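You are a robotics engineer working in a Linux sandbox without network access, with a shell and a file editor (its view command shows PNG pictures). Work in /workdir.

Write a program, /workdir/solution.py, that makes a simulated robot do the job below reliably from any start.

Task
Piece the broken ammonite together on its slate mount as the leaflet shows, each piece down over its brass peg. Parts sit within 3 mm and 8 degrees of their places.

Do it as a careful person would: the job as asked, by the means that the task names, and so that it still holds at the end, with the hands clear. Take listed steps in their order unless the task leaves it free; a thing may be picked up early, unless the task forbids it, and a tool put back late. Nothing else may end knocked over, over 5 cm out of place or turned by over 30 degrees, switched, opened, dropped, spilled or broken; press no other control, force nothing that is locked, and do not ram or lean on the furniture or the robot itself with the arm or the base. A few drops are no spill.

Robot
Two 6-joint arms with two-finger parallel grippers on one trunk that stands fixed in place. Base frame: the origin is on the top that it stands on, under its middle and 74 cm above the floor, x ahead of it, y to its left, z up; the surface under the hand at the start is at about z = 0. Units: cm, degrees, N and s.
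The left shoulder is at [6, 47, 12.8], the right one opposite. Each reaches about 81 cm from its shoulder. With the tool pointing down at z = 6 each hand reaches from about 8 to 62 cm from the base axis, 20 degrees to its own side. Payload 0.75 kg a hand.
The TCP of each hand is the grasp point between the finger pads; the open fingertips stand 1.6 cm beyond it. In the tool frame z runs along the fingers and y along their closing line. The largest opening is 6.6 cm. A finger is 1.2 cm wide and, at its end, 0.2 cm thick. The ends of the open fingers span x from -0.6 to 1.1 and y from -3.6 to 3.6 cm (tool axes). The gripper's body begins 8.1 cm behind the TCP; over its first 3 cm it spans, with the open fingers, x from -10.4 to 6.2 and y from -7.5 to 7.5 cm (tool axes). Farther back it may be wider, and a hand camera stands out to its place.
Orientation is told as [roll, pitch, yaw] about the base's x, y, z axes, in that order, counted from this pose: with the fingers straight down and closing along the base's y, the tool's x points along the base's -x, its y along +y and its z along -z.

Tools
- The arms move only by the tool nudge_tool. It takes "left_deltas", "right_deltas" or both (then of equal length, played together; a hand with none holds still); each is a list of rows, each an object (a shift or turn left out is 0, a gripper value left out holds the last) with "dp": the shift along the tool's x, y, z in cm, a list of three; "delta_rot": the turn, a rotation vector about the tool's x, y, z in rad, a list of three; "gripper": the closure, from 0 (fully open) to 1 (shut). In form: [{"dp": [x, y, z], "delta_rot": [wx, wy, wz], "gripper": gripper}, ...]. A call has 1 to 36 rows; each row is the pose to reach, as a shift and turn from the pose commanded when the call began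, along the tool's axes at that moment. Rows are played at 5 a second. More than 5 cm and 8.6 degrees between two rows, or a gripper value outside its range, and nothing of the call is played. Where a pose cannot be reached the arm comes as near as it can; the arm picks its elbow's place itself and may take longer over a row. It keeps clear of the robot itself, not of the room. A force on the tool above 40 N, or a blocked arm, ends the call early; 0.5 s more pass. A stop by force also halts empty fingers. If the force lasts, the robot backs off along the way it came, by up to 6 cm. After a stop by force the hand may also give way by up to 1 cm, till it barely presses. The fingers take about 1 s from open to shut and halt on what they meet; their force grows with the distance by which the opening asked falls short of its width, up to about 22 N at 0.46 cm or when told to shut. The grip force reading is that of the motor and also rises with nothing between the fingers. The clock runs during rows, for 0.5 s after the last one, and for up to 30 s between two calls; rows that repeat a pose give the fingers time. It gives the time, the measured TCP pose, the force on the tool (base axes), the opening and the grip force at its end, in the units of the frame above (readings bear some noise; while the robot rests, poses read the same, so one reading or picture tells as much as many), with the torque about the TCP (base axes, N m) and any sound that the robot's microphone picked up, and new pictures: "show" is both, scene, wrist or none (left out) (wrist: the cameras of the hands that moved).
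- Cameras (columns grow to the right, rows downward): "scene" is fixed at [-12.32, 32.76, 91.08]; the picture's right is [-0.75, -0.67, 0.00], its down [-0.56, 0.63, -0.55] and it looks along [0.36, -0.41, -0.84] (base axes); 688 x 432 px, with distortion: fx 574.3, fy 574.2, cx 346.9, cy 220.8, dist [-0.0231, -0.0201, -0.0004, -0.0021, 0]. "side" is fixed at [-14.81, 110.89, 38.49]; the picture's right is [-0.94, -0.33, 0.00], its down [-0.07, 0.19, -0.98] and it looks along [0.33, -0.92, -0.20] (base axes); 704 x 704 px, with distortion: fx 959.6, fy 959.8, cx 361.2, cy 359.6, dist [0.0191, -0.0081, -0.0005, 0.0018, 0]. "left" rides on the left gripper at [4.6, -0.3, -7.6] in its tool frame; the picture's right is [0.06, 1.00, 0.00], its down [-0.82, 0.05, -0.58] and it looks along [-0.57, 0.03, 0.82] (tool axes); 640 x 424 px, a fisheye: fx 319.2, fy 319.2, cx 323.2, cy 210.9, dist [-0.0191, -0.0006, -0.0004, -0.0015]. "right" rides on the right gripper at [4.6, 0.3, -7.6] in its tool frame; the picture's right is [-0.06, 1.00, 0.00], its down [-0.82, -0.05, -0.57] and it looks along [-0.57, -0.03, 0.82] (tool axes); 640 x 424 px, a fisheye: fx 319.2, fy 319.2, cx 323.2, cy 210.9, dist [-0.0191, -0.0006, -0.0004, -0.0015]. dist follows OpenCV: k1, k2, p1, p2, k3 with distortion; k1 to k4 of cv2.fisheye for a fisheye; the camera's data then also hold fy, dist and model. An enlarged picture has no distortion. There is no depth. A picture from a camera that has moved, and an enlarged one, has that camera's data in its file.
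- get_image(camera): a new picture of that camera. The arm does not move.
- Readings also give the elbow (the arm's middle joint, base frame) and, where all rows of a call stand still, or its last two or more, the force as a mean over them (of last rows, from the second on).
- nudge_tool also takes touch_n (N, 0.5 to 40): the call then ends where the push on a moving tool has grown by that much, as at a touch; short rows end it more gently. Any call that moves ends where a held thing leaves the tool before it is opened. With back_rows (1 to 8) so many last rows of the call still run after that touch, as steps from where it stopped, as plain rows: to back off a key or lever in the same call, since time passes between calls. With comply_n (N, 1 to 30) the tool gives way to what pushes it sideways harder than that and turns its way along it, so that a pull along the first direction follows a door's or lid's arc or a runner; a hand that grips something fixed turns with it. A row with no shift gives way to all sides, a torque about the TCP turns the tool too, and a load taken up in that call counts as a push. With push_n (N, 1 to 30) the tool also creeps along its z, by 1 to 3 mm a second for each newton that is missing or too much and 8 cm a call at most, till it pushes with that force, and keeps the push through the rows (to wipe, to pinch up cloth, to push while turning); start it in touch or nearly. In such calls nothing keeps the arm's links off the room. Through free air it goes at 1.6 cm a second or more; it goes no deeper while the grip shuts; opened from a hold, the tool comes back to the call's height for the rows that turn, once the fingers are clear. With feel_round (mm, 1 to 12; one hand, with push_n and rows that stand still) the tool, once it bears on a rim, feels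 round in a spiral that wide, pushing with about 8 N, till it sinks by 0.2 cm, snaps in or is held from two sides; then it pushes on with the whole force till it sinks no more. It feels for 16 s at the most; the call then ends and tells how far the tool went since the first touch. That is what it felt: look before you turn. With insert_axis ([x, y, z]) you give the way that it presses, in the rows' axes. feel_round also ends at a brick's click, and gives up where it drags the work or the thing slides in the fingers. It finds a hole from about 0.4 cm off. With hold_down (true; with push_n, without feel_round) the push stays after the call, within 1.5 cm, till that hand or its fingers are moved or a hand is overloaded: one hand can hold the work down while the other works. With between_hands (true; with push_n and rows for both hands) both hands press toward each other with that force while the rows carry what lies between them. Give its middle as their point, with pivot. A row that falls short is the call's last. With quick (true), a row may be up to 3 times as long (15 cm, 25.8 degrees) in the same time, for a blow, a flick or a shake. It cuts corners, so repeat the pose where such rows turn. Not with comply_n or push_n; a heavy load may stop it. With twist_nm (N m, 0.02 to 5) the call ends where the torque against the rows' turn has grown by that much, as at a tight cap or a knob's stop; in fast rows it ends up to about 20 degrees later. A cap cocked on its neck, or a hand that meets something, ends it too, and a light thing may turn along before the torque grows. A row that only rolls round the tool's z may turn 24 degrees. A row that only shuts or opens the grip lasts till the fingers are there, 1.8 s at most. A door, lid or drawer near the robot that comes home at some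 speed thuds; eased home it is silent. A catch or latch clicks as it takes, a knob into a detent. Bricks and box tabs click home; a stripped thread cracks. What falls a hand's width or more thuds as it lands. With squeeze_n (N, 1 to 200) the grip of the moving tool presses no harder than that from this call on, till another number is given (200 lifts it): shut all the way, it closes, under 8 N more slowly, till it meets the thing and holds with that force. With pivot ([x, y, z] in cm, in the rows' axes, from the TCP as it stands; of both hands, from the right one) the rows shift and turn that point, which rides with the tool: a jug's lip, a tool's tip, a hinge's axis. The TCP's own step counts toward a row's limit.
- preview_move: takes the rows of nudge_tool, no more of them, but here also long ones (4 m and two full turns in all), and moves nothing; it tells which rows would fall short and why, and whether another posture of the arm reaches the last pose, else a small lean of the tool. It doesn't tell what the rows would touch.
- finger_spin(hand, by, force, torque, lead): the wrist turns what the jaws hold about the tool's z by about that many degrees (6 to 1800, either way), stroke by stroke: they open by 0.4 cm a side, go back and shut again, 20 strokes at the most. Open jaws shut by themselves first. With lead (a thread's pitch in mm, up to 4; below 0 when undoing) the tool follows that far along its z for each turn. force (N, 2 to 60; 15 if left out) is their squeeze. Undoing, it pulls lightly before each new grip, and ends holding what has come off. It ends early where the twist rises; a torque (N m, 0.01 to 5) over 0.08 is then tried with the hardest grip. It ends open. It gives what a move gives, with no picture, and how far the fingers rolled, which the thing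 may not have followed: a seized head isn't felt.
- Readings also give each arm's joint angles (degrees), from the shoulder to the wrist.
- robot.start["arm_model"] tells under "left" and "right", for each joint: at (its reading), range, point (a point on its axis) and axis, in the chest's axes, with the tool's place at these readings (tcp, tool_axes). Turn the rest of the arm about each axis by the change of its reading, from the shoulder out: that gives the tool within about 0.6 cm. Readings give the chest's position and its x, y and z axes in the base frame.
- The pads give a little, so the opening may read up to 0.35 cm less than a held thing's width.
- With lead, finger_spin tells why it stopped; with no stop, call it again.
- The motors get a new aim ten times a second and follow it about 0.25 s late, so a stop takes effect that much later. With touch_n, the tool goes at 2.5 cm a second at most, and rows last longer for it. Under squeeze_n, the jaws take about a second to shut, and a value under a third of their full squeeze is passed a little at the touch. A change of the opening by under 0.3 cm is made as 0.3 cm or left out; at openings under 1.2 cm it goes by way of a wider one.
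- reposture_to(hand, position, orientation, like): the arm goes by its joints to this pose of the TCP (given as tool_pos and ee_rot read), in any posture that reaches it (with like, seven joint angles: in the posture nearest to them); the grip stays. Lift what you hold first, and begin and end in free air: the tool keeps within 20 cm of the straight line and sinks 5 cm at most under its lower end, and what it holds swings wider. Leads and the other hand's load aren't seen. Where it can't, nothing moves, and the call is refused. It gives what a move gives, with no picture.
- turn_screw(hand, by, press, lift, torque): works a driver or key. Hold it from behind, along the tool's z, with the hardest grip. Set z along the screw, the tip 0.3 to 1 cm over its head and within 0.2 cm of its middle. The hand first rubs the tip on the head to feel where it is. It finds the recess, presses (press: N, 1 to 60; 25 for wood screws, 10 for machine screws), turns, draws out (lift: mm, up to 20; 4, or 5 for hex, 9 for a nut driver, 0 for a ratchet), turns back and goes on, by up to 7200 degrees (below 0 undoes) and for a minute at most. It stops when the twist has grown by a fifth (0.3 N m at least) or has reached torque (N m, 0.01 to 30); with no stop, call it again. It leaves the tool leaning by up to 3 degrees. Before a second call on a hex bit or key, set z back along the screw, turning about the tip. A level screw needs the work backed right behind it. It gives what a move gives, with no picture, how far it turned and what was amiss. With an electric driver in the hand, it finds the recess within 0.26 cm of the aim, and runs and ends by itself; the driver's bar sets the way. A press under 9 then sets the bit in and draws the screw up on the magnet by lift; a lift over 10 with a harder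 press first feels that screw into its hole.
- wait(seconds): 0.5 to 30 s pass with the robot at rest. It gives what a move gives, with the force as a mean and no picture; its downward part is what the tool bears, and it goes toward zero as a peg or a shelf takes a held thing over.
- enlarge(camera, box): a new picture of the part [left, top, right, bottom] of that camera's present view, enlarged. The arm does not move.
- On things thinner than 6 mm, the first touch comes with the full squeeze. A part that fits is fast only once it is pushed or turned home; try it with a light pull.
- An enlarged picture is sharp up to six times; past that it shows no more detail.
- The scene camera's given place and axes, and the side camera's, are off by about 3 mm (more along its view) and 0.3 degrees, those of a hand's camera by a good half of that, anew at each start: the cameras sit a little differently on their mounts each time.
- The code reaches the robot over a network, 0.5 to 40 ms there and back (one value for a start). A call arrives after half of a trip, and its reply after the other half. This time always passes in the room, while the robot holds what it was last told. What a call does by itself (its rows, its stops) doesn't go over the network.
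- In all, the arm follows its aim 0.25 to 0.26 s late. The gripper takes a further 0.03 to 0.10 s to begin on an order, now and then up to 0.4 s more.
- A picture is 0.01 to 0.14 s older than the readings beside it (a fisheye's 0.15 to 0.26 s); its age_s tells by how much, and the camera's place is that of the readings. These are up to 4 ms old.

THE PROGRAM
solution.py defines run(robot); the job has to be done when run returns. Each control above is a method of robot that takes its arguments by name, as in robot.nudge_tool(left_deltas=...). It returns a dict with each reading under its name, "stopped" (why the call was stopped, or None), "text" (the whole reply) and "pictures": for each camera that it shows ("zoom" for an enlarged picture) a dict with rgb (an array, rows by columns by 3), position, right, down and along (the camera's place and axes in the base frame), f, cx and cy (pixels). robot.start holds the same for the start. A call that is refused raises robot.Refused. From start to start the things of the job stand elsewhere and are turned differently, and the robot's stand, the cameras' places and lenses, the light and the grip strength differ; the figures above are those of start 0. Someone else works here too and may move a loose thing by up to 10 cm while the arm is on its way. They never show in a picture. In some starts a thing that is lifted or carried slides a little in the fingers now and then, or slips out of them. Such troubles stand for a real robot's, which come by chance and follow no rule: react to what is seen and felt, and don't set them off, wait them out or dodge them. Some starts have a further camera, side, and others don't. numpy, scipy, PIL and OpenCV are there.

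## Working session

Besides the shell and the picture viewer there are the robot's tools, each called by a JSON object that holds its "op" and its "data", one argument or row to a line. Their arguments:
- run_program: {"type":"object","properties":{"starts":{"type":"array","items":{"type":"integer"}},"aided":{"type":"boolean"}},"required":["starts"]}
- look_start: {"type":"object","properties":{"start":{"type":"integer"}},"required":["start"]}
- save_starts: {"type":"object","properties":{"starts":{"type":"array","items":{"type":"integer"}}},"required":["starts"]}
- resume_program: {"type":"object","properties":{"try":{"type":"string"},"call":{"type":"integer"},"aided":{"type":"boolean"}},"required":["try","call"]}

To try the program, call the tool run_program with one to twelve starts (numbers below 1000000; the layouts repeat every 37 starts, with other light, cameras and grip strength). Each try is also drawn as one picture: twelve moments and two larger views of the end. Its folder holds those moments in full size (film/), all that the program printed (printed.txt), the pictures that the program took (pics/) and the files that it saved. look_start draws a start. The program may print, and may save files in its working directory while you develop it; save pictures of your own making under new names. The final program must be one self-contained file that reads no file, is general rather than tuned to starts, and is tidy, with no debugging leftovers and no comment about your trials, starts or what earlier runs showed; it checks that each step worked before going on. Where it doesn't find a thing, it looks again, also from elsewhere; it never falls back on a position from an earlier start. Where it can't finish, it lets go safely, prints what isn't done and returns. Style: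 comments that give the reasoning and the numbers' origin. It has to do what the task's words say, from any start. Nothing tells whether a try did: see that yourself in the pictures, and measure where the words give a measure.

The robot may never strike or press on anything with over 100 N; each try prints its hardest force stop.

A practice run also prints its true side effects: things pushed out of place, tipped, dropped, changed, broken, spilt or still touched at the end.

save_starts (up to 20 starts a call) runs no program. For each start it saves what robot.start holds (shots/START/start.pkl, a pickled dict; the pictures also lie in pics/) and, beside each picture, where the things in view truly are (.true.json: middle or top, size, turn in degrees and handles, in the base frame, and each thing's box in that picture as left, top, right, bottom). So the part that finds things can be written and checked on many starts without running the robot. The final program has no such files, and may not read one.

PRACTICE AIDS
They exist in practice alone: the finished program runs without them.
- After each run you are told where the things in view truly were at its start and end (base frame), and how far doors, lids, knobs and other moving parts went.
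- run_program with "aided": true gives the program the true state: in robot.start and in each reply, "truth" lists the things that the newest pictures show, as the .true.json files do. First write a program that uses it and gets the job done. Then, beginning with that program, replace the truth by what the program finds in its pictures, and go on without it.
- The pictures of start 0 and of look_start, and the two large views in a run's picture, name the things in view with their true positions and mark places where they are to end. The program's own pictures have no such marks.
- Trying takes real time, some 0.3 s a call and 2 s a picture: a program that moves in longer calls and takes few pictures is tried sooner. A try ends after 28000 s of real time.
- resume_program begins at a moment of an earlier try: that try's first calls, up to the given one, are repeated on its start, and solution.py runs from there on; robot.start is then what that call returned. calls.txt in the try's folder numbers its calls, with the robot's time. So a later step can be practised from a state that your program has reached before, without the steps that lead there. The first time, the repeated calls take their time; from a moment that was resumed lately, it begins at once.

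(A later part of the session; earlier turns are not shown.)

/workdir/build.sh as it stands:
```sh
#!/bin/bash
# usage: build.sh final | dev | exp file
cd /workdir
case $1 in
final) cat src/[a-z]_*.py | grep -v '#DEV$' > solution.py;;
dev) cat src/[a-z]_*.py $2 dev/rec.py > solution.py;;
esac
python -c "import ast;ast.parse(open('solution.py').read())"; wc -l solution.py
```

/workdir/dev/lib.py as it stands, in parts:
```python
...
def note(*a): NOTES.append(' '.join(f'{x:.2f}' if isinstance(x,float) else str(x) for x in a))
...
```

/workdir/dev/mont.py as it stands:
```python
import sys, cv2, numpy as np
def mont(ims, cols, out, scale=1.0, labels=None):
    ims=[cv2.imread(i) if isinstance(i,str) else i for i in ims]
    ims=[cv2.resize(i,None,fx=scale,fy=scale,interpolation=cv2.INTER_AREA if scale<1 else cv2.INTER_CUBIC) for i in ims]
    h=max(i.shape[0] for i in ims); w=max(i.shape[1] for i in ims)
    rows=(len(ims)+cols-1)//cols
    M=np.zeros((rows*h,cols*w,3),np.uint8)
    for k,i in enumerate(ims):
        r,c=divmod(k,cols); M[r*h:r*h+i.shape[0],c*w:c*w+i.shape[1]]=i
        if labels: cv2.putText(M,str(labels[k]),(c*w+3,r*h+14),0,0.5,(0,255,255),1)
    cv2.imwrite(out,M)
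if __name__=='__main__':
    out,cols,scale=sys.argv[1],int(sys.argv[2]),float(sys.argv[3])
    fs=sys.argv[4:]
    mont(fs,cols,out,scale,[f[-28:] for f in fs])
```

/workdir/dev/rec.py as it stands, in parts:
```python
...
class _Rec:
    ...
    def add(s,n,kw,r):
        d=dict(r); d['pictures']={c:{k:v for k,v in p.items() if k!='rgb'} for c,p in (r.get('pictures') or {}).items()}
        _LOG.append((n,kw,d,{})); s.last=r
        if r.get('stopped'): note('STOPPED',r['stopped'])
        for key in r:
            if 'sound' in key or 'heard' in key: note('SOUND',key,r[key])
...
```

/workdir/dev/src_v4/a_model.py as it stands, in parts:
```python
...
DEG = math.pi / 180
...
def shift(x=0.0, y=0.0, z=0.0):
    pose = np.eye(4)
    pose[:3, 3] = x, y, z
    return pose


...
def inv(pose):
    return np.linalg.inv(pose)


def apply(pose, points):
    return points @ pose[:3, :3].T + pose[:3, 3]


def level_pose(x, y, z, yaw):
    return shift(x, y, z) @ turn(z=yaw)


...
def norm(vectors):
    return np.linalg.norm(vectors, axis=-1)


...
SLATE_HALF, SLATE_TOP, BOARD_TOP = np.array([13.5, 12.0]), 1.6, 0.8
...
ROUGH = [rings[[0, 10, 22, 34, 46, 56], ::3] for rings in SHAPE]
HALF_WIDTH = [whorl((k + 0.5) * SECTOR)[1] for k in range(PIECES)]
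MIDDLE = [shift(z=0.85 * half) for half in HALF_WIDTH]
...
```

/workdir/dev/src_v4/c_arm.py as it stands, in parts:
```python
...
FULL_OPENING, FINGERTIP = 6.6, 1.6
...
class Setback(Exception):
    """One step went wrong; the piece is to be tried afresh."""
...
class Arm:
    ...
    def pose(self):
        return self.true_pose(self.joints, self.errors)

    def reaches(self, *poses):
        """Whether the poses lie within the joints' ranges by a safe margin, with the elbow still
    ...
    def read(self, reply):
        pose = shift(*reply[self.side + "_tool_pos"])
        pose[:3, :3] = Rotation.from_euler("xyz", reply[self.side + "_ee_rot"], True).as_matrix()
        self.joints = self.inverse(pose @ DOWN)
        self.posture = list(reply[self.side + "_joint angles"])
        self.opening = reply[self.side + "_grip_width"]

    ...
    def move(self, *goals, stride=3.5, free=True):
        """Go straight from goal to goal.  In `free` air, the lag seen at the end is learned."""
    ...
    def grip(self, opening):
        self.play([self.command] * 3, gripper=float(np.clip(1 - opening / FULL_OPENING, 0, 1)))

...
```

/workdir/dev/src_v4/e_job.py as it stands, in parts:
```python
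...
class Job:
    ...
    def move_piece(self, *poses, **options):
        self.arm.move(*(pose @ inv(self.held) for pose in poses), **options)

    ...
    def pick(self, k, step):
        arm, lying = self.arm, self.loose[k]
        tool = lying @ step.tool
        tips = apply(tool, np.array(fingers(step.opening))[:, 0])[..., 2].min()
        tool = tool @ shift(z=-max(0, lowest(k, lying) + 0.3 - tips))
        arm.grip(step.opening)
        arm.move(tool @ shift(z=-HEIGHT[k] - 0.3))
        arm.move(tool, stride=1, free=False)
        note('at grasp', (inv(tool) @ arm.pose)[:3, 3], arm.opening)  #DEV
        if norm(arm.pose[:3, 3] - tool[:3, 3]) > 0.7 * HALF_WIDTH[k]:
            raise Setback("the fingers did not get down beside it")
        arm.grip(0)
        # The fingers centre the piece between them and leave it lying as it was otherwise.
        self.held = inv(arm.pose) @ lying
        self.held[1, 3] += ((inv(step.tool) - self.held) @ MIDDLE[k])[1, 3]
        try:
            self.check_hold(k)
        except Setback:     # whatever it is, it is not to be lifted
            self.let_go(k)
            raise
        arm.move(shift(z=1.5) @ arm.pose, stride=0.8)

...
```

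```bash
cd /workdir && cat dev/t23.py && cat dev/exp4.py && ./build.sh dev dev/exp4.py
```

```text
from lib import *
import re
runs=sorted(os.path.basename(p) for a in sys.argv[1:] for p in glob.glob(f'../runs/{a}*'))
logs={d:pickle.load(open(f'../runs/{d}/log.pkl','rb')) for d in runs}
def rel(T,k):
    S=T['mount']@SEAT[k]; t=T[k][1]
    return apply(inv(S),np.array(t['centre']))-centre(k,np.eye(4))
A=[];b=[]
for d,log in logs.items():
    TF=truth_at(log,len(log))
    for k in range(9):
        r=rel(TF,k)
        if norm(r[:2])<1: A.append(np.c_[SEAT[k][:2,:2].T,np.eye(2)*whorl((k+.5)*SECTOR)[0]/6]); b.append(r[:2])
A=np.vstack(A); b=np.concatenate(b); x=np.linalg.lstsq(A,b,rcond=None)[0]; res=(b-A@x).reshape(-1,2)
print('pole offset, tangential/radial at r=6',x.round(3).tolist(),'res std',res.std(0),'max',norm(res).max())
R=[]
for d,log in logs.items():
    L=open(f'../runs/{d}/notes.txt').read().split('\n'); S=tagged(log,'sits'); row=[]
    for n,l in enumerate(L):
        m=re.match(r'\[(\d+)\] PLAN (\d) (\w+) lean ([\d.]+)',l)
        if m: k=int(m[2]); side=m[3]; first=True
        if ' over [' in l and first:
            first=False; i=int(re.match(r'\[(\d+)\]',L[n-1])[1]); e=log[i][3]['held'][0]; j,s=[(j,s) for j,s in S if j>i][0]
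            bel=apply(inv(s['seat']),centre(k,e['pose']))-centre(k,np.eye(4)); tr=rel(truth_at(log,i),k); tr[:2]-=SEAT[k][:2,:2].T@x[:2]
            tool=inv(e['pose'])@log[i][3]['view'][0]['tool']
            dn=[np.array(re.match(r'\[(\d+)\] down \[(.*)\]',q)[2].split(),float) for q in L if ' down [' in q and i<int(re.match(r'\[(\d+)\]',q)[1])<j][-1]
            R.append(np.r_[k,side=='left',np.sign(tool[0,0]),tr-bel,dn[:3],(inv(s['seat'])@s['pose'])[:3,3]]); row.append('%d%s%s%s'%(k,side[0],'+-'[int(tool[0,0]<0)],(tr-bel)[:2]))
    print(d[4:],*row)
R=np.array(R)
for name,sel in [('all',R[:,0]>-1),('left',R[:,1]==1),('right',R[:,1]==0),('cam thick',R[:,2]>0),('cam thin',R[:,2]<0)]+[(k,R[:,0]==k) for k in range(9)]:
    print(name,sel.sum(),R[sel,3:].mean(0),R[sel,3:].std(0))

# drop injection: pieces from a random subset are let go once, at a random point of a random carry
_carry=Job.carry_over; _rng=[]; _todo={}
def _carry2(self,k,pose):
    if not _rng:
        _rng.append(np.random.default_rng(int(self.robot.start['pictures']['left']['rgb'].sum())%100000))
        for j in _rng[0].choice(9,3,replace=False): _todo[int(j)]=1
    rng=_rng[0]
    if _todo.pop(k,0):
        if rng.random()<.5:
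            f=rng.uniform(.3,1.05); p=self.piece.copy(); p[:2,3]+=f*(pose-p)[:2,3]
        else:
            p=pose.copy(); p[:2,3]+=rng.uniform(0,1)*(self.mount@POLE-p)[:2,3]
            if not self.arm.reaches(shift(z=5)@p@inv(self.held)): p=pose.copy()
        _carry(self,k,shift(z=-3)@p); self.arm.grip(self.arm.opening+1.5); self.arm.grip(0)
        note('INJECTED DROP',k,p[:3,3]); raise Setback('injected drop')
    _carry(self,k,pose)
Job.carry_over=_carry2
1552 solution.py
```

View /workdir/runs/014_start144/film.png

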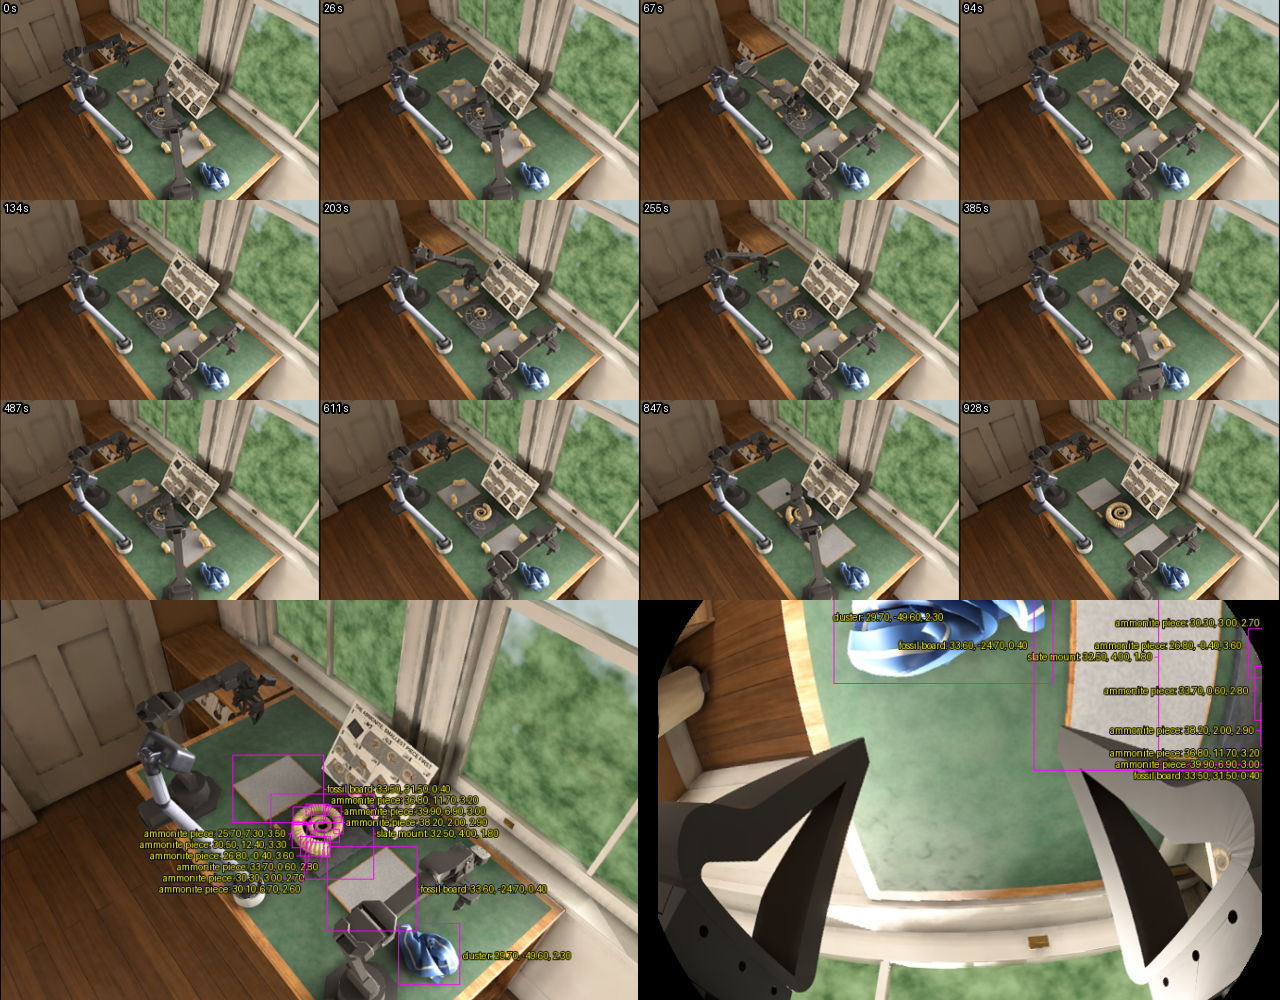

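{"op": "run_program", "data": {
  "starts": [131,149,150,151,152,153,154,155],
  "aided": true
}}

```text
start 131: the program ran to its end; ended at 900 s after 439 calls; force stops 0; side effects: none; picture: runs/015_start131/film.png
truly, at the start (base frame, cm): slate mount middle [33.1, -5.6, 1.8], turned -88.0 degrees; ammonite piece middle [44.8, -37.0, 2.8], turned 27.0 degrees; ammonite piece middle [45.6, 27.6, 2.7], turned 110.0 degrees; ammonite piece middle [26.1, 17.4, 2.5], turned -110.0 degrees; ammonite piece middle [22.2, -27.6, 2.4], turned -99.0 degrees; ammonite piece middle [44.6, -26.5, 2.2], turned -115.0 degrees; ammonite piece middle [44.9, 16.9, 2.1], turned 43.0 degrees; ammonite piece middle [25.8, -39.7, 2.0], turned -30.0 degrees; ammonite piece middle [36.7, 14.4, 1.9], turned -106.0 degrees; ammonite piece middle [34.9, 21.6, 1.8], turned 69.0 degrees; fossil board middle [33.5, 21.5, 0.4], turned -90.0 degrees; ammonite leaflet middle [62.1, -9.1, 13.3], turned -90.0 degrees; fossil board middle [33.5, -33.5, 0.4], turned -90.0 degrees
truly, at the end (base frame, cm): slate mount middle [33.1, -5.6, 1.8], turned -88.0 degrees; ammonite piece middle [27.5, -10.3, 3.6], turned 130.0 degrees; ammonite piece middle [26.1, -2.5, 3.5], turned 79.0 degrees; ammonite piece middle [30.9, 2.8, 3.3], turned 27.0 degrees; ammonite piece middle [37.1, 2.3, 3.2], turned -25.0 degrees; ammonite piece middle [40.4, -2.5, 3.0], turned -77.0 degrees; ammonite piece middle [38.7, -7.4, 2.9], turned -129.0 degrees; ammonite piece middle [34.4, -9.0, 2.8], turned 179.0 degrees; ammonite piece middle [30.9, -6.7, 2.7], turned 128.0 degrees; ammonite piece middle [30.5, -3.0, 2.6], turned 75.0 degrees; duster middle [29.7, -59.6, 2.3], its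 own corners [[35.3, -58.7, 0.1], [30.1, -68.4, 0.8], [25.6, -68.2, 0.1], [31.3, -48.8, 0.9]], 19% lying open; fossil board middle [33.5, -33.5, 0.4], turned -90.0 degrees; fossil board middle [33.5, 21.5, 0.4], turned -90.0 degrees
piece 1: injected drop
piece 2: injected drop
piece 9: injected drop
piece 9: the right arm stopped: stopped in row 4 (right hand): the held thing left the tool; the commanded pose is now the measured one
All nine pieces sit on their pegs.
calls 440 pics 139 cpu 39

start 149: the program ran to its end; ended at 840 s after 379 calls; force stops 0; side effects: none; picture: runs/015_start149/film.png
truly, at the start (base frame, cm): slate mount middle [32.5, -6.0, 1.8], turned -90.0 degrees; ammonite piece middle [39.0, -39.3, 2.8], turned -15.0 degrees; ammonite piece middle [39.9, 26.0, 2.7], turned 6.0 degrees; ammonite piece middle [26.1, 18.4, 2.5], turned -114.0 degrees; ammonite piece middle [17.2, -27.4, 1.6], turned -44.0 degrees; ammonite piece middle [36.6, -29.4, 2.2], turned -127.0 degrees; ammonite piece middle [39.9, 12.8, 2.1], turned 103.0 degrees; ammonite piece middle [26.2, -40.5, 2.0], turned -30.0 degrees; ammonite piece middle [27.4, 28.6, 1.9], turned 156.0 degrees; ammonite piece middle [34.3, 17.0, 1.8], turned -79.0 degrees; fossil board middle [33.7, 22.0, 0.4], turned -94.0 degrees; ammonite leaflet middle [59.9, -2.0, 13.3], turned -88.0 degrees; fossil board middle [33.9, -34.3, 0.4], turned -90.0 degrees
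truly, at the end (base frame, cm): slate mount middle [32.5, -6.0, 1.8], turned -90.0 degrees; ammonite piece middle [26.7, -10.4, 3.6], turned 128.0 degrees; ammonite piece middle [25.7, -2.7, 3.5], turned 76.0 degrees; ammonite piece middle [30.6, 2.4, 3.3], turned 24.0 degrees; ammonite piece middle [36.9, 1.8, 3.2], turned -28.0 degrees; ammonite piece middle [39.9, -3.2, 3.0], turned -81.0 degrees; ammonite piece middle [38.1, -7.9, 2.9], turned -132.0 degrees; ammonite piece middle [33.7, -9.3, 2.8], turned 176.0 degrees; ammonite piece middle [30.3, -7.0, 2.7], turned 120.0 degrees; ammonite piece middle [30.0, -3.2, 2.6], turned 74.0 degrees; duster middle [29.7, -59.6, 2.3], its own corners [[35.3, -58.7, 0.1], [30.0, -68.4, 0.8], [25.6, -68.2, 0.1], [31.3, -48.8, 0.9]], 19% lying open; fossil board middle [33.8, -34.3, 0.4], turned -90.0 degrees; fossil board middle [33.7, 22.0, 0.4], turned -94.0 degrees
piece 2: injected drop
piece 5: injected drop
piece 9: injected drop
All nine pieces sit on their pegs.
calls 380 pics 125 cpu 83

start 150: the program ran to its end; ended at 986 s after 455 calls; force stops 0; side effects: none; picture: runs/015_start150/film.png
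truly, at the start (base frame, cm): slate mount middle [32.8, -4.9, 1.8], turned -89.0 degrees; ammonite piece middle [36.0, -38.7, 2.8], turned -98.0 degrees; ammonite piece middle [44.0, 29.1, 2.7], turned 134.0 degrees; ammonite piece middle [26.4, 12.9, 2.5], turned -2.0 degrees; ammonite piece middle [15.9, -24.3, 1.6], turned 24.0 degrees; ammonite piece middle [39.2, -24.6, 2.2], turned -44.0 degrees; ammonite piece middle [42.3, 16.3, 2.1], turned 80.0 degrees; ammonite piece middle [25.7, -39.7, 2.0], turned -30.0 degrees; ammonite piece middle [30.8, 27.6, 1.9], turned 69.0 degrees; ammonite piece middle [37.0, 14.2, 1.8], turned 92.0 degrees; fossil board middle [33.5, 21.5, 0.4], turned -90.0 degrees; ammonite leaflet middle [62.1, -3.1, 13.3], turned -89.0 degrees; fossil board middle [33.5, -33.5, 0.4], turned -90.0 degrees
truly, at the end (base frame, cm): slate mount middle [32.8, -4.9, 1.8], turned -89.0 degrees; ammonite piece middle [27.2, -9.3, 3.6], turned 129.0 degrees; ammonite piece middle [26.0, -1.6, 3.5], turned 76.0 degrees; ammonite piece middle [30.9, 3.5, 3.3], turned 25.0 degrees; ammonite piece middle [37.2, 2.9, 3.2], turned -31.0 degrees; ammonite piece middle [40.3, -2.0, 3.0], turned -80.0 degrees; ammonite piece middle [38.4, -6.8, 2.9], turned -131.0 degrees; ammonite piece middle [34.0, -8.2, 2.8], turned 177.0 degrees; ammonite piece middle [30.6, -6.0, 2.7], turned 125.0 degrees; ammonite piece middle [30.4, -2.2, 2.6], turned 73.0 degrees; duster middle [29.7, -59.6, 2.3], its own corners [[35.3, -58.7, 0.1], [30.0, -68.4, 0.8], [25.6, -68.2, 0.1], [31.3, -48.8, 0.9]], 19% lying open; fossil board middle [33.5, -33.6, 0.4], turned -90.0 degrees; fossil board middle [33.5, 21.5, 0.4], turned -90.0 degrees
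piece 2: injected drop
piece 3: injected drop
piece 7: injected drop
All nine pieces sit on their pegs.
calls 456 pics 144 cpu 72

start 151: the program ran to its end; ended at 991 s after 483 calls; force stops 0; side effects: none; picture: runs/015_start151/film.png
truly, at the start (base frame, cm): slate mount middle [34.4, -5.0, 1.8], turned -90.0 degrees; ammonite piece middle [45.2, -38.8, 2.8], turned 169.0 degrees; ammonite piece middle [36.1, 27.8, 2.7], turned 133.0 degrees; ammonite piece middle [26.1, 17.4, 2.5], turned -110.0 degrees; ammonite piece middle [21.1, -24.8, 2.4], turned 130.0 degrees; ammonite piece middle [36.4, -23.0, 2.2], turned 16.0 degrees; ammonite piece middle [44.1, 14.4, 2.1], turned 138.0 degrees; ammonite piece middle [25.8, -38.9, 2.0], turned -27.0 degrees; ammonite piece middle [26.7, 27.7, 1.9], turned 160.0 degrees; ammonite piece middle [33.6, 15.5, 1.8], turned 60.0 degrees; fossil board middle [33.5, 21.5, 0.4], turned -90.0 degrees; fossil board middle [33.3, -32.3, 0.4], turned -87.0 degrees; ammonite leaflet middle [62.1, 1.0, 13.3], turned -88.0 degrees
truly, at the end (base frame, cm): slate mount middle [34.4, -5.0, 1.8], turned -90.0 degrees; ammonite piece middle [28.6, -9.4, 3.6], turned 128.0 degrees; ammonite piece middle [27.6, -1.6, 3.5], turned 76.0 degrees; ammonite piece middle [32.6, 3.5, 3.3], turned 24.0 degrees; ammonite piece middle [38.8, 2.7, 3.2], turned -28.0 degrees; ammonite piece middle [41.8, -2.1, 3.0], turned -80.0 degrees; ammonite piece middle [40.0, -7.0, 2.9], turned -132.0 degrees; ammonite piece middle [35.5, -8.4, 2.8], turned 176.0 degrees; ammonite piece middle [32.2, -6.0, 2.7], turned 124.0 degrees; ammonite piece middle [32.0, -2.3, 2.6], turned 72.0 degrees; duster middle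 [29.7, -59.6, 2.3], its own corners [[35.3, -58.7, 0.1], [30.1, -68.4, 0.8], [25.6, -68.2, 0.1], [31.3, -48.8, 0.9]], 19% lying open; fossil board middle [33.3, -32.3, 0.4], turned -87.0 degrees; fossil board middle [33.5, 21.5, 0.4], turned -90.0 degrees
piece 1: injected drop
piece 8: injected drop
piece 9: injected drop
All nine pieces sit on their pegs.
calls 484 pics 148 cpu 52

start 152: the program ran to its end; ended at 899 s after 408 calls; force stops 0; side effects: none; picture: runs/015_start152/film.png
truly, at the start (base frame, cm): slate mount middle [33.5, 4.8, 1.8], turned -87.0 degrees; ammonite piece middle [44.1, -28.8, 2.8], turned -119.0 degrees; ammonite piece middle [36.5, 37.3, 2.7], turned 20.0 degrees; ammonite piece middle [26.0, 27.7, 2.5], turned -110.0 degrees; ammonite piece middle [13.2, -16.5, 1.6], turned 114.0 degrees; ammonite piece middle [34.2, -28.9, 2.2], turned 70.0 degrees; ammonite piece middle [41.9, 24.9, 2.1], turned 27.0 degrees; ammonite piece middle [26.3, -29.0, 2.0], turned -33.0 degrees; ammonite piece middle [25.3, 37.1, 1.9], turned 44.0 degrees; ammonite piece middle [34.3, 26.9, 1.8], turned -75.0 degrees; fossil board middle [34.3, -23.3, 0.4], turned -93.0 degrees; fossil board middle [33.3, 31.8, 0.4], turned -90.0 degrees; ammonite leaflet middle [60.4, 8.3, 13.3], turned -87.0 degrees
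truly, at the end (base frame, cm): slate mount middle [33.5, 4.8, 1.8], turned -87.0 degrees; ammonite piece middle [27.9, 0.1, 3.6], turned 131.0 degrees; ammonite piece middle [26.6, 7.8, 3.5], turned 79.0 degrees; ammonite piece middle [31.2, 13.1, 3.3], turned 27.0 degrees; ammonite piece middle [37.5, 12.7, 3.2], turned -25.0 degrees; ammonite piece middle [40.8, 7.9, 3.0], turned -77.0 degrees; ammonite piece middle [39.3, 3.1, 2.9], turned -129.0 degrees; ammonite piece middle [34.9, 1.5, 2.8], turned 174.0 degrees; ammonite piece middle [31.4, 3.7, 2.7], turned 128.0 degrees; ammonite piece middle [30.9, 7.4, 2.6], turned 74.0 degrees; duster middle [29.7, -49.6, 2.3], its own corners [[35.3, -48.7, 0.1], [30.0, -58.4, 0.8], [25.6, -58.2, 0.1], [31.3, -38.8, 0.9]], 19% lying open; fossil board middle [33.3, 31.8, 0.4], turned -90.0 degrees; fossil board middle [34.3, -23.3, 0.4], turned -93.0 degrees
piece 3: injected drop
piece 5: injected drop
piece 9: injected drop
All nine pieces sit on their pegs.
calls 409 pics 131 cpu 60

start 153: the program ran to its end; ended at 1115 s after 427 calls; force stops 0; side effects: none; picture: runs/015_start153/film.png
truly, at the start (base frame, cm): slate mount middle [32.5, -1.0, 1.8], turned -90.0 degrees; ammonite piece middle [43.0, -32.9, 2.8], turned 33.0 degrees; ammonite piece middle [45.1, 33.9, 2.7], turned -84.0 degrees; ammonite piece middle [34.6, 29.5, 2.5], turned 68.0 degrees; ammonite piece middle [13.4, -18.9, 1.6], turned 100.0 degrees; ammonite piece middle [29.5, -24.0, 2.2], turned 65.0 degrees; ammonite piece middle [44.7, 17.9, 2.1], turned 98.0 degrees; ammonite piece middle [25.8, -34.7, 2.0], turned -30.0 degrees; ammonite piece middle [26.5, 22.9, 1.9], turned -44.0 degrees; ammonite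 piece middle [37.1, 16.5, 1.8], turned -122.0 degrees; fossil board middle [33.5, 26.5, 0.4], turned -90.0 degrees; ammonite leaflet middle [59.5, -1.2, 13.3], turned -87.0 degrees; fossil board middle [33.5, -28.5, 0.4], turned -90.0 degrees
truly, at the end (base frame, cm): slate mount middle [32.5, -1.0, 1.8], turned -90.0 degrees; ammonite piece middle [43.0, -32.9, 2.8], turned 33.0 degrees; ammonite piece middle [45.1, 33.9, 2.7], turned -84.0 degrees; ammonite piece middle [34.6, 29.5, 2.5], turned 68.0 degrees; ammonite piece middle [13.4, -18.9, 1.6], turned 100.0 degrees; ammonite piece middle [29.5, -24.0, 2.2], turned 65.0 degrees; ammonite piece middle [44.7, 17.9, 2.1], turned 98.0 degrees; ammonite piece middle [32.0, -16.5, 1.6], turned 7.0 degrees; ammonite piece middle [30.3, -2.0, 2.7], turned 124.0 degrees; ammonite piece middle [30.0, 1.8, 2.6], turned 73.0 degrees; duster middle [29.7, -54.6, 2.3], its own corners [[35.3, -53.7, 0.1], [30.1, -63.4, 0.8], [25.6, -63.2, 0.1], [31.3, -43.8, 0.9]], 19% lying open; fossil board middle [33.5, -28.5, 0.4], turned -90.0 degrees; fossil board middle [33.5, 26.5, 0.4], turned -90.0 degrees
piece 2: injected drop
piece 3: injected drop
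piece 3: the fingers did not get down beside it
piece 3: the fingers did not get down beside it
piece 3: the fingers did not get down beside it
piece 3: the fingers did not get down beside it
piece 3: the fingers did not get down beside it
piece 3: the fingers did not get down beside it
piece 3: the fingers did not get down beside it
piece 3: the fingers did not get down beside it
piece 3: the fingers did not get down beside it
piece 3: the fingers did not get down beside it
piece 3: the fingers did not get down beside it
piece 3: the fingers did not get down beside it
piece 3: the fingers did not get down beside it
piece 3: the fingers did not get down beside it
piece 3: the fingers did not get down beside it
Not done: pieces [3, 4, 5, 6, 7, 8, 9] (1 is the smallest) are not seated.
calls 428 pics 144 cpu 135

start 154: the program ran to its end; ended at 1295 s after 532 calls; force stops 0; side effects: none; picture: runs/015_start154/film.png
truly, at the start (base frame, cm): slate mount middle [29.8, -1.5, 1.8], turned -88.0 degrees; ammonite piece middle [40.8, -35.9, 2.8], turned -38.0 degrees; ammonite piece middle [40.4, 31.8, 2.7], turned 61.0 degrees; ammonite piece middle [26.5, 20.1, 2.5], turned 132.0 degrees; ammonite piece middle [17.8, -21.2, 2.0], turned -133.0 degrees; ammonite piece middle [27.0, -26.8, 2.2], turned 44.0 degrees; ammonite piece middle [42.2, 21.2, 2.1], turned 82.0 degrees; ammonite piece middle [25.7, -34.7, 2.0], turned -30.0 degrees; ammonite piece middle [31.0, 28.8, 1.9], turned 79.0 degrees; ammonite piece middle [35.0, 17.7, 1.8], turned 28.0 degrees; fossil board middle [33.3, 26.2, 0.4], turned -88.0 degrees; ammonite leaflet middle [60.1, -0.3, 13.3], turned -93.0 degrees; fossil board middle [33.5, -28.5, 0.4], turned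 -90.0 degrees
truly, at the end (base frame, cm): slate mount middle [29.8, -1.5, 1.8], turned -88.0 degrees; ammonite piece middle [24.2, -6.1, 3.6], turned 131.0 degrees; ammonite piece middle [22.9, 1.6, 3.5], turned 78.0 degrees; ammonite piece middle [27.5, 6.8, 3.3], turned 27.0 degrees; ammonite piece middle [33.9, 6.4, 3.2], turned -26.0 degrees; ammonite piece middle [37.1, 1.6, 3.0], turned -77.0 degrees; ammonite piece middle [35.5, -3.3, 2.9], turned -129.0 degrees; ammonite piece middle [31.1, -4.8, 2.8], turned 179.0 degrees; ammonite piece middle [27.6, -2.6, 2.7], turned 127.0 degrees; ammonite piece middle [27.2, 1.1, 2.6], turned 77.0 degrees; duster middle [29.7, -54.6, 2.3], its own corners [[35.3, -53.7, 0.1], [30.0, -63.4, 0.8], [25.6, -63.2, 0.1], [31.3, -43.8, 0.9]], 19% lying open; fossil board middle [33.5, -28.5, 0.4], turned -90.0 degrees; fossil board middle [33.3, 26.2, 0.4], turned -88.0 degrees
piece 1: injected drop
piece 1: the fingers did not get down beside it
piece 1: the fingers did not get down beside it
piece 1: it is not in the fingers
piece 2: injected drop
piece 4: the left arm stopped: stopped in row 11 (left hand): the held thing left the tool; the commanded pose is now the measured one
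piece 5: injected drop
piece 5: the fingers did not get down beside it
All nine pieces sit on their pegs.
calls 533 pics 172 cpu 195

start 155: the program ran to its end; ended at 855 s after 391 calls; force stops 0; side effects: none; picture: runs/015_start155/film.png
truly, at the start (base frame, cm): slate mount middle [32.5, -6.0, 1.8], turned -90.0 degrees; ammonite piece middle [47.4, -39.8, 2.7], turned 57.0 degrees; ammonite piece middle [42.4, 25.3, 2.7], turned -114.0 degrees; ammonite piece middle [26.7, 15.5, 2.5], turned 111.0 degrees; ammonite piece middle [25.3, -25.7, 2.4], turned 172.0 degrees; ammonite piece middle [43.1, -24.9, 2.2], turned 20.0 degrees; ammonite piece middle [40.5, 14.2, 2.1], turned 75.0 degrees; ammonite piece middle [25.8, -39.7, 2.0], turned -30.0 degrees; ammonite piece middle [28.8, 27.1, 1.9], turned 14.0 degrees; ammonite piece middle [34.5, 18.1, 1.8], turned -71.0 degrees; fossil board middle [33.2, 22.9, 0.4], turned -86.0 degrees; ammonite leaflet middle [60.3, -2.7, 13.3], turned -84.0 degrees; fossil board middle [33.5, -33.5, 0.4], turned -90.0 degrees
truly, at the end (base frame, cm): slate mount middle [32.5, -6.0, 1.8], turned -90.0 degrees; ammonite piece middle [26.7, -10.5, 3.6], turned 128.0 degrees; ammonite piece middle [25.7, -2.7, 3.5], turned 76.0 degrees; ammonite piece middle [30.6, 2.4, 3.3], turned 24.0 degrees; ammonite piece middle [37.0, 1.7, 3.2], turned -28.0 degrees; ammonite piece middle [40.0, -3.2, 3.0], turned -80.0 degrees; ammonite piece middle [38.1, -8.0, 2.9], turned -131.0 degrees; ammonite piece middle [33.7, -9.3, 2.8], turned 176.0 degrees; ammonite piece middle [30.3, -7.0, 2.7], turned 124.0 degrees; ammonite piece middle [30.0, -3.2, 2.6], turned 73.0 degrees; duster middle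 [29.7, -59.6, 2.3], its own corners [[35.3, -58.7, 0.1], [30.1, -68.4, 0.8], [25.6, -68.2, 0.1], [31.3, -48.8, 0.9]], 19% lying open; fossil board middle [33.5, -33.5, 0.4], turned -90.0 degrees; fossil board middle [33.2, 22.9, 0.4], turned -86.0 degrees
piece 1: injected drop
piece 6: injected drop
piece 7: injected drop
All nine pieces sit on their pegs.
calls 392 pics 124 cpu 66
```

```bash
cd /workdir; grep -n -A45 "INJECTED DROP 2" runs/015_start153/notes.txt | cut -c1-200 | head -90; grep -n -A25 "INJECTED DROP 0" runs/015_start154/notes.txt | cut -c1-200
```

```text
64:[167] INJECTED DROP 2 [ 32.02 -16.64   2.2 ]
65-[167] SETBACK piece 3 injected drop
66-[175] sight 2 0.92 [ 32.38 -17.03   0.53] tilt 38.45 roll 38.37 moved 3.15
67-[175] PLAN 2 right lean 39.90 opening 3.28 seat
68-[180] sight 2 0.91 [ 32.41 -17.04   0.52] tilt 38.32 roll 38.19 moved 0.08
69-[183] at grasp [-0.04  0.65 -1.03] 3.25
70-[183] SETBACK piece 3 the fingers did not get down beside it
71-[191] sight 2 0.91 [ 32.38 -17.02   0.51] tilt 38.51 roll 38.42 moved 0.08
72-[191] PLAN 2 right lean 40.07 opening 3.28 seat
73-[195] sight 2 0.94 [ 32.39 -17.03   0.57] tilt 40.41 roll 40.25 moved 0.13
74-[198] at grasp [ 0.13 -0.75 -0.85] 3.22
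75-[198] SETBACK piece 3 the fingers did not get down beside it
76-[202] survey right 3 2:[ 32.26 -17.21   0.46] 4:[ 29.01 -23.97   1.19] 5:[ 13.04 -18.94   0.28]
77-[204] survey right 3 2:[ 32.26 -17.21   0.46] 4:[ 29.26 -23.85   0.94] 5:[ 13.04 -18.94   0.28]
78-[206] survey right 4 2:[ 32.26 -17.21   0.46] 4:[ 29.26 -23.85   0.94] 5:[ 13.04 -18.94   0.28] 8:[ 42.83 -32.44   1.17]
79-[208] survey right 4 2:[ 32.26 -17.21   0.46] 4:[ 29.26 -23.85   0.94] 5:[ 13.04 -18.94   0.28] 8:[ 42.83 -32.44   1.17]
80-[210] survey right 4 2:[ 32.26 -17.21   0.46] 4:[ 29.26 -23.85   0.94] 5:[ 13.04 -18.94   0.28] 8:[ 42.83 -32.44   1.17]
81-[213] survey left 5 2:[ 32.26 -17.21   0.46] 4:[ 29.26 -23.85   0.94] 5:[ 13.04 -18.94   0.28] 6:[34.81 29.62  0.99] 8:[ 42.83 -32.44   1.17]
82-[215] survey left 7 2:[ 32.26 -17.21   0.46] 3:[44.64 17.76  0.96] 4:[ 29.26 -23.85   0.94] 5:[ 13.04 -18.94   0.28] 6:[34.81 29.62  0.99] 7:[46.06 33.28  1.09] 8:[ 42.83 -32.44   1.17]
83-[216] ARRIVAL 1.36
84-[221] sight 2 0.91 [ 32.22 -17.12   0.47] tilt 36.22 roll 36.03 moved 0.10
85-[221] PLAN 2 right lean 39.09 opening 3.28 seat
86-[228] sight 2 0.91 [ 32.28 -17.06   0.52] tilt 33.43 roll 33.31 moved 0.16
87-[231] at grasp [ 0.16  0.08 -1.49] 3.08
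88-[231] SETBACK piece 3 the fingers did not get down beside it
89-[239] on top? 0.81 0.80 [ 32.32 -17.06   0.5 ] 0.00
90-[239] sight 2 0.81 [ 32.33 -17.07   0.51] tilt 36.15 roll 36.07 moved 0.15
91-[239] PLAN 2 right lean 39.96 opening 3.28 seat
92-[243] sight 2 0.94 [ 32.23 -17.09   0.47] tilt 35.57 roll 35.41 moved 0.14
93-[246] at grasp [-0.22  0.   -1.75] 3.11
94-[246] SETBACK piece 3 the fingers did not get down beside it
95-[254] sight 2 0.89 [ 32.33 -17.06   0.52] tilt 36.18 roll 36.10 moved 0.14
96-[254] PLAN 2 right lean 36.40 opening 3.28 seat
97-[259] sight 2 0.96 [ 32.36 -17.01   0.52] tilt 36.46 roll 36.38 moved 0.10
98-[262] at grasp [-0.1  -0.59 -0.98] 3.26
99-[262] SETBACK piece 3 the fingers did not get down beside it
100-[270] sight 2 0.91 [ 32.32 -17.05   0.49] tilt 35.19 roll 35.09 moved 0.14
101-[270] PLAN 2 right lean 36.52 opening 3.28 seat
102-[275] sight 2 0.94 [ 32.31 -17.04   0.52] tilt 36.61 roll 36.46 moved 0.09
103-[278] at grasp [ 0.15 -0.46 -1.44] 3.26
104-[278] SETBACK piece 3 the fingers did not get down beside it
105-[286] sight 2 0.90 [ 32.34 -17.05   0.53] tilt 35.48 roll 35.41 moved 0.10
106-[286] PLAN 2 right lean 36.71 opening 3.28 seat
107-[290] sight 2 0.95 [ 32.37 -17.06   0.51] tilt 35.68 roll 35.55 moved 0.08
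108-[293] at grasp [-0.21  0.39 -1.47] 3.26
109-[293] SETBACK piece 3 the fingers did not get down beside it
14:[63] INJECTED DROP 0 [28.22  1.23  6.8 ]
15-[63] SETBACK piece 1 injected drop
16-[71] sight 0 0.83 [27.97 -0.41  3.15] tilt 70.54 roll 68.31 moved 4.56
17-[71] PLAN 0 left lean 49.41 opening 4.12 [ 28.18 -10.28   1.6 ] tilt 0.00
18-[76] sight 0 0.90 [27.96 -0.51  3.17] tilt 72.54 roll 70.61 moved 0.13
19-[79] at grasp [-0.98 -0.35 -0.73] 3.99
20-[79] SETBACK piece 1 the fingers did not get down beside it
21-[88] sight 0 0.84 [27.93 -0.42  3.07] tilt 69.67 roll 67.40 moved 0.17
22-[88] PLAN 0 left lean 48.84 opening 3.42 [ 28.18 -10.28   1.6 ] tilt 0.00
23-[93] sight 0 0.89 [27.98 -0.43  3.2 ] tilt 72.18 roll 70.19 moved 0.17
24-[96] at grasp [-0.89 -0.19 -0.65] 3.34
25-[96] SETBACK piece 1 the fingers did not get down beside it
26-[100] survey left 5 0:[38.86 28.73  1.87] 1:[30.73 29.1   1.03] 3:[41.5  21.5   1.32] 6:[25.91 20.16  1.11] 7:[39.99 32.38  1.01]
27-[102] survey left 5 0:[38.86 28.73  1.87] 1:[30.73 29.1   1.03] 3:[41.5  21.5   1.32] 6:[26.   20.16  1.02] 7:[39.99 32.38  1.01]
28-[104] survey left 5 0:[38.86 28.73  1.87] 1:[30.73 29.1   1.03] 3:[41.99 21.62  0.88] 6:[26.   20.16  1.02] 7:[40.06 32.41  0.95]
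29-[106] survey left 5 0:[38.86 28.73  1.87] 1:[30.73 29.1   1.03] 3:[41.99 21.62  0.88] 6:[26.   20.16  1.02] 7:[40.04 32.48  0.96]
30-[108] survey left 5 0:[38.86 28.73  1.87] 1:[30.73 29.1   1.03] 3:[41.99 21.62  0.88] 6:[26.   20.16  1.02] 7:[40.04 32.48  0.96]
31-[111] survey right 8 0:[38.86 28.73  1.87] 1:[30.73 29.1   1.03] 3:[41.99 21.62  0.88] 4:[ 26.71 -26.31   1.34] 5:[ 18.23 -21.41   0.68] 6:[26.   20.16  1.02] 7:[40.04 32.48  0.96] 8:[ 41.3  -35.47
32-[113] survey right 9 0:[38.86 28.73  1.87] 1:[30.73 29.1   1.03] 2:[ 26.1  -34.17   1.11] 3:[41.99 21.62  0.88] 4:[ 27.02 -26.17   0.92] 5:[ 18.23 -21.41   0.68] 6:[26.   20.16  1.02] 7:[40.04 32.4
33-[119] on top? 0.00 0.49 [38.83 29.    1.61] 0.00
34-[119] sight 0 0.00 [38.86 28.73  1.87] tilt 64.57 roll -61.31 moved 0.00
35-[125] on top? 0.52 0.87 [27.8  -0.57  3.22] 0.00
36-[125] sight 0 0.91 [27.8  -0.57  3.22] tilt 76.98 roll 75.47 moved 33.87
37-[125] PLAN 0 right lean 30.31 opening 4.12 [ 34.2  -10.61   2.16] tilt 39.00
38-[129] on top? 0.71 0.90 [27.78 -0.61  3.14] 0.00
39-[129] sight 0 0.97 [27.78 -0.61  3.14] tilt 75.28 roll 73.56 moved 0.12
```

```bash
cd /workdir/dev && cat show.py lib.py && python show.py 015_start153 1 171 173 175 180
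```

```text
from lib import *
d=sys.argv[1]; log,files=runviews(d); ims=[];lab=[]; sc=float(sys.argv[2])
for i in map(int,sys.argv[3:]):
    i=min(files,key=lambda j:abs(j-i)); v=getview(log,files,i); im=cv2.resize(bgr(v),None,fx=sc,fy=sc,interpolation=cv2.INTER_CUBIC if sc>1 else cv2.INTER_AREA)
    for key in ('held','sits'):
        for e in log[i][3].get(key,[]):
            for a in contour_samples(v,e['k'],e['pose'])[0]: cv2.circle(im,tuple(map(int,((a+.5)*sc-.5).round())),1 if sc>1 else 0,(255,0,255),-1)
    if sc>1: im=im[:int(330*sc),int(160*sc):int(480*sc)]
    ims.append(im); lab.append(i)
mont(ims,min(int(1800/ims[0].shape[1]),len(ims)),'v/a.png',1,lab)
import glob, json, pickle, sys, os, time
for _f in sorted(glob.glob('/workdir/src/[a-z]_*.py')): exec(compile(open(_f).read(),_f,'exec'))
from mont import mont
np.set_printoptions(precision=2,suppress=True,linewidth=190)
def loadv(p):
    p=p[:-4] if p.endswith('.png') else p
    d=json.load(open(p+'.json')); d['rgb']=cv2.imread(p+'.png')[...,::-1].copy()
    if 'dist' in d: d['dist']=np.array(d['dist'])
    return View(d)
def truth(i,cam='scene'): return json.load(open(f'/workdir/shots/{i}/pics/000_{cam}.true.json'))['things']
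def bgr(v): return v.rgb[...,::-1].astype(np.uint8).copy()
def drawp(v,k,pose,size=400,pad=15):
    C=contour_samples(v,k,pose)[0]; A=v.project(apply(pose,SHAPE[k])).reshape(-1,2); lo=np.clip(A.min(0)-pad,0,[600,400]).astype(int); hi=np.maximum((A.max(0)+pad).astype(int),lo+20)
    f=size/(hi-lo).max(); im=cv2.resize(bgr(v)[lo[1]:hi[1],lo[0]:hi[0]],None,fx=f,fy=f,interpolation=cv2.INTER_CUBIC)
    for a in C: cv2.circle(im,tuple(map(int,((a-lo+.5)*f).round())),1,(255,0,255),-1)
    return im
def runviews(d):
    """yield (index, View with the pose the program used, log extras)"""
    log=pickle.load(open(f'/workdir/runs/{d}/log.pkl','rb'))
    files=sorted(f for f in glob.glob(f'/workdir/runs/{d}/pics/*.png') if '/000_' not in f)
    files.sort(key=lambda f:int(os.path.basename(f).split('_')[0]))
    ent=[(i,l) for i,l in enumerate(log) if i and l[2]['pictures']]
    assert len(files)==len(ent),(len(files),len(ent))
    return log,{i:f for (i,l),f in zip(ent,files)}
def getview(log,files,i):
    v=loadv(files[i]); e=log[i][3]['view'][0]; v.pose=e['pose']; v.tool=e['tool']
    v.clear&=~v.cover([apply(e['tool'],r) for r in fingers(e['opening'])],6); return v
SZ=[4.5,5.0,5.6,6.2,6.9,7.6,8.5,9.4,10.4]
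def tpose(t):
    k=int(np.argmin(abs(np.array(SZ)-max(t['size'])))); P=SHAPE[k].reshape(-1,3); c=(P.min(0)+P.max(0))/2
    return k,level_pose(*t['centre'],(t['yaw']+180)*DEG)@shift(*-c)
def tworld(i):
    T=[t for f in glob.glob(f'/workdir/shots/{i}/pics/*.true.json') for t in json.load(open(f))['things']]
    m=[t for t in T if 'mount' in t['name']][0]
    return level_pose(*m['centre'][:2],1.5,m['yaw']*DEG),dict(tpose(t) for t in T if 'piece' in t['name']),T
def fakearms(i):
    class R: start=pickle.load(open(f'/workdir/shots/{i}/start.pkl','rb'))
    return [Arm(R,h) for h in ('left','right')]
def tagged(log,tag): return [(i,l[3][tag][0]) for i,l in enumerate(log) if tag in l[3]]
def truth_at(log,i):
    out={}
    for l in log[:i+1]:
        for t in l[2].get('truth') or []:
            if 'piece' in t['name']: k,p=tpose(t); out[k]=(p,t)
            if 'mount' in t['name']: out['mount']=level_pose(*t['centre'][:2],SLATE_TOP,t['yaw']*DEG)
    return out
def runmount(d):
    import re
    l=[x for x in open(f'/workdir/runs/{d}/notes.txt') if 'calibrated' in x][-1]
    m=re.search(r'\[\s*(-?[\d.]+)\s+(-?[\d.]+)\s*\] (-?[\d.]+)',l); return level_pose(float(m[1]),float(m[2]),SLATE_TOP,float(m[3])*DEG)
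def fakejob(d):
    J=Job.__new__(Job); J.mount=runmount(d); J.seated=set(); J.loose={}; return J
def centre(k,pose):
    P=SHAPE[k].reshape(-1,3); return apply(pose,(P.min(0)+P.max(0))/2)
def _hide(v,b,m): v.clear=v.without(b,m).clear
View.hide=_hide
def note(*a): NOTES.append(' '.join(f'{x:.2f}' if isinstance(x,float) else str(x) for x in a))
def keep(*a,**k): pass
NOTES=[]
```

View /workdir/dev/v/a.png

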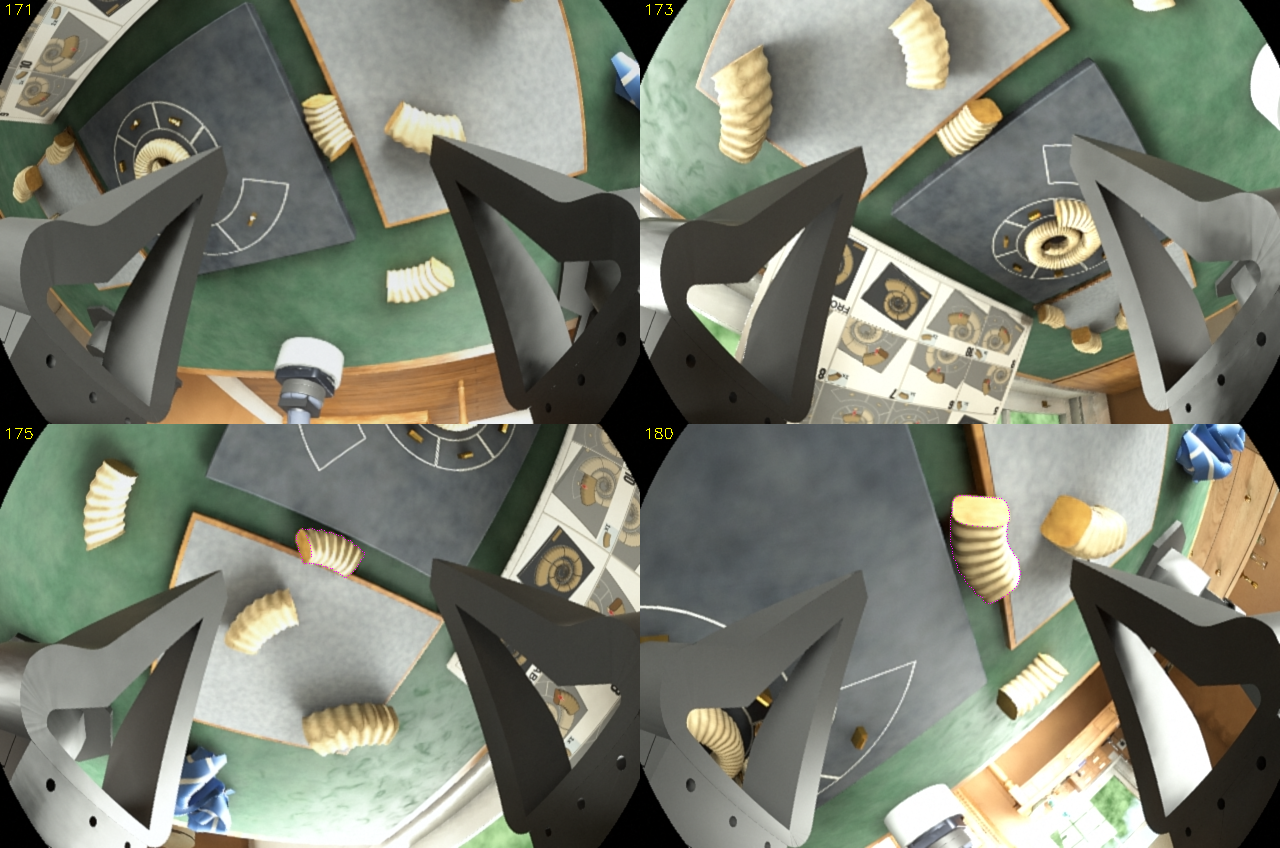

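```bash
cd /workdir && python - <<'E'
import re
p='src/e_job.py'; s=open(p).read()
old='''        if norm(arm.pose[:3, 3] - tool[:3, 3]) > 0.7 * HALF_WIDTH[k]:
            raise Setback("the fingers did not get down beside it")
'''
new='''        # Where a full grip has failed, as beside the slate's edge, one by the fingertips has to do.
        short = (inv(arm.pose) @ lying @ MIDDLE[k])[2, 3] - FINGERTIP
        will_do = len(self.failed) > 1 and short < 0.75 * HALF_WIDTH[k]
        if norm(arm.pose[:3, 3] - tool[:3, 3]) > 0.7 * HALF_WIDTH[k] and not will_do:
            raise Setback("the fingers did not get down beside it")
'''
assert old in s; s=s.replace(old,new)
s=s.replace("(inv(tool) @ arm.pose)[:3, 3], arm.opening)  #DEV","(inv(tool) @ arm.pose)[:3, 3], arm.opening, 'short', (inv(arm.pose) @ lying @ MIDDLE[k])[2, 3] - FINGERTIP)  #DEV")
open(p,'w').write(s)
E
cat > dev/exp5.py <<'E'

# wedge injection: the first six pieces are dropped into the gap between slate and board
_carry=Job.carry_over; _rng=[]; _done=set()
def _carry2(self,k,pose):
    if not _rng: _rng.append(np.random.default_rng(int(self.robot.start['pictures']['left']['rgb'].sum())%100000))
    rng=_rng[0]
    if k not in _done:
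        _done.add(k); side=np.sign(self.arm.shoulder[1])
        ax=int(np.argmax(abs(self.mount[1,:2]))); sg=np.sign(self.mount[1,ax])*side
        for _ in range(20):
            loc=np.zeros(2); loc[ax]=sg*(SLATE_HALF[ax]+HALF_WIDTH[k]+rng.uniform(-.6,.7)); loc[1-ax]=rng.uniform(-6,6)
            p=self.mount@level_pose(*loc,0.5,(90*(1-ax)+180*rng.integers(2)+rng.uniform(-8,8))*DEG)
            free=min([norm(apply(p,ROUGH[k]).reshape(-1,1,3)[...,:2]-apply(q,ROUGH[j]).reshape(1,-1,3)[...,:2]).min() for j,q in self.loose.items() if j!=k])
            if free>1.5 and self.arm.reaches(p@inv(self.held),shift(z=5)@p@inv(self.held)):
                _carry(self,k,p); self.move_piece(p,stride=1.5); self.arm.grip(self.arm.opening+1.0); self.arm.move(shift(z=5)@self.arm.pose); self.arm.grip(0)
                note('INJECTED DROP',k,p[:3,3]); raise Setback('injected drop')
    _carry(self,k,pose)
Job.carry_over=_carry2
class _Enough(Exception): pass
_adv=Job.advance
def _adv2(self,k):
    if k>=5: raise _Enough()
    _adv(self,k)
Job.advance=_adv2
_work=Job.work
def _work2(self):
    try: _work(self)
    except _Enough: print('five done')
Job.work=_work2
STEPS_PER_PIECE=10
E
./build.sh dev dev/exp5.py
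```

```text
1567 solution.py
```

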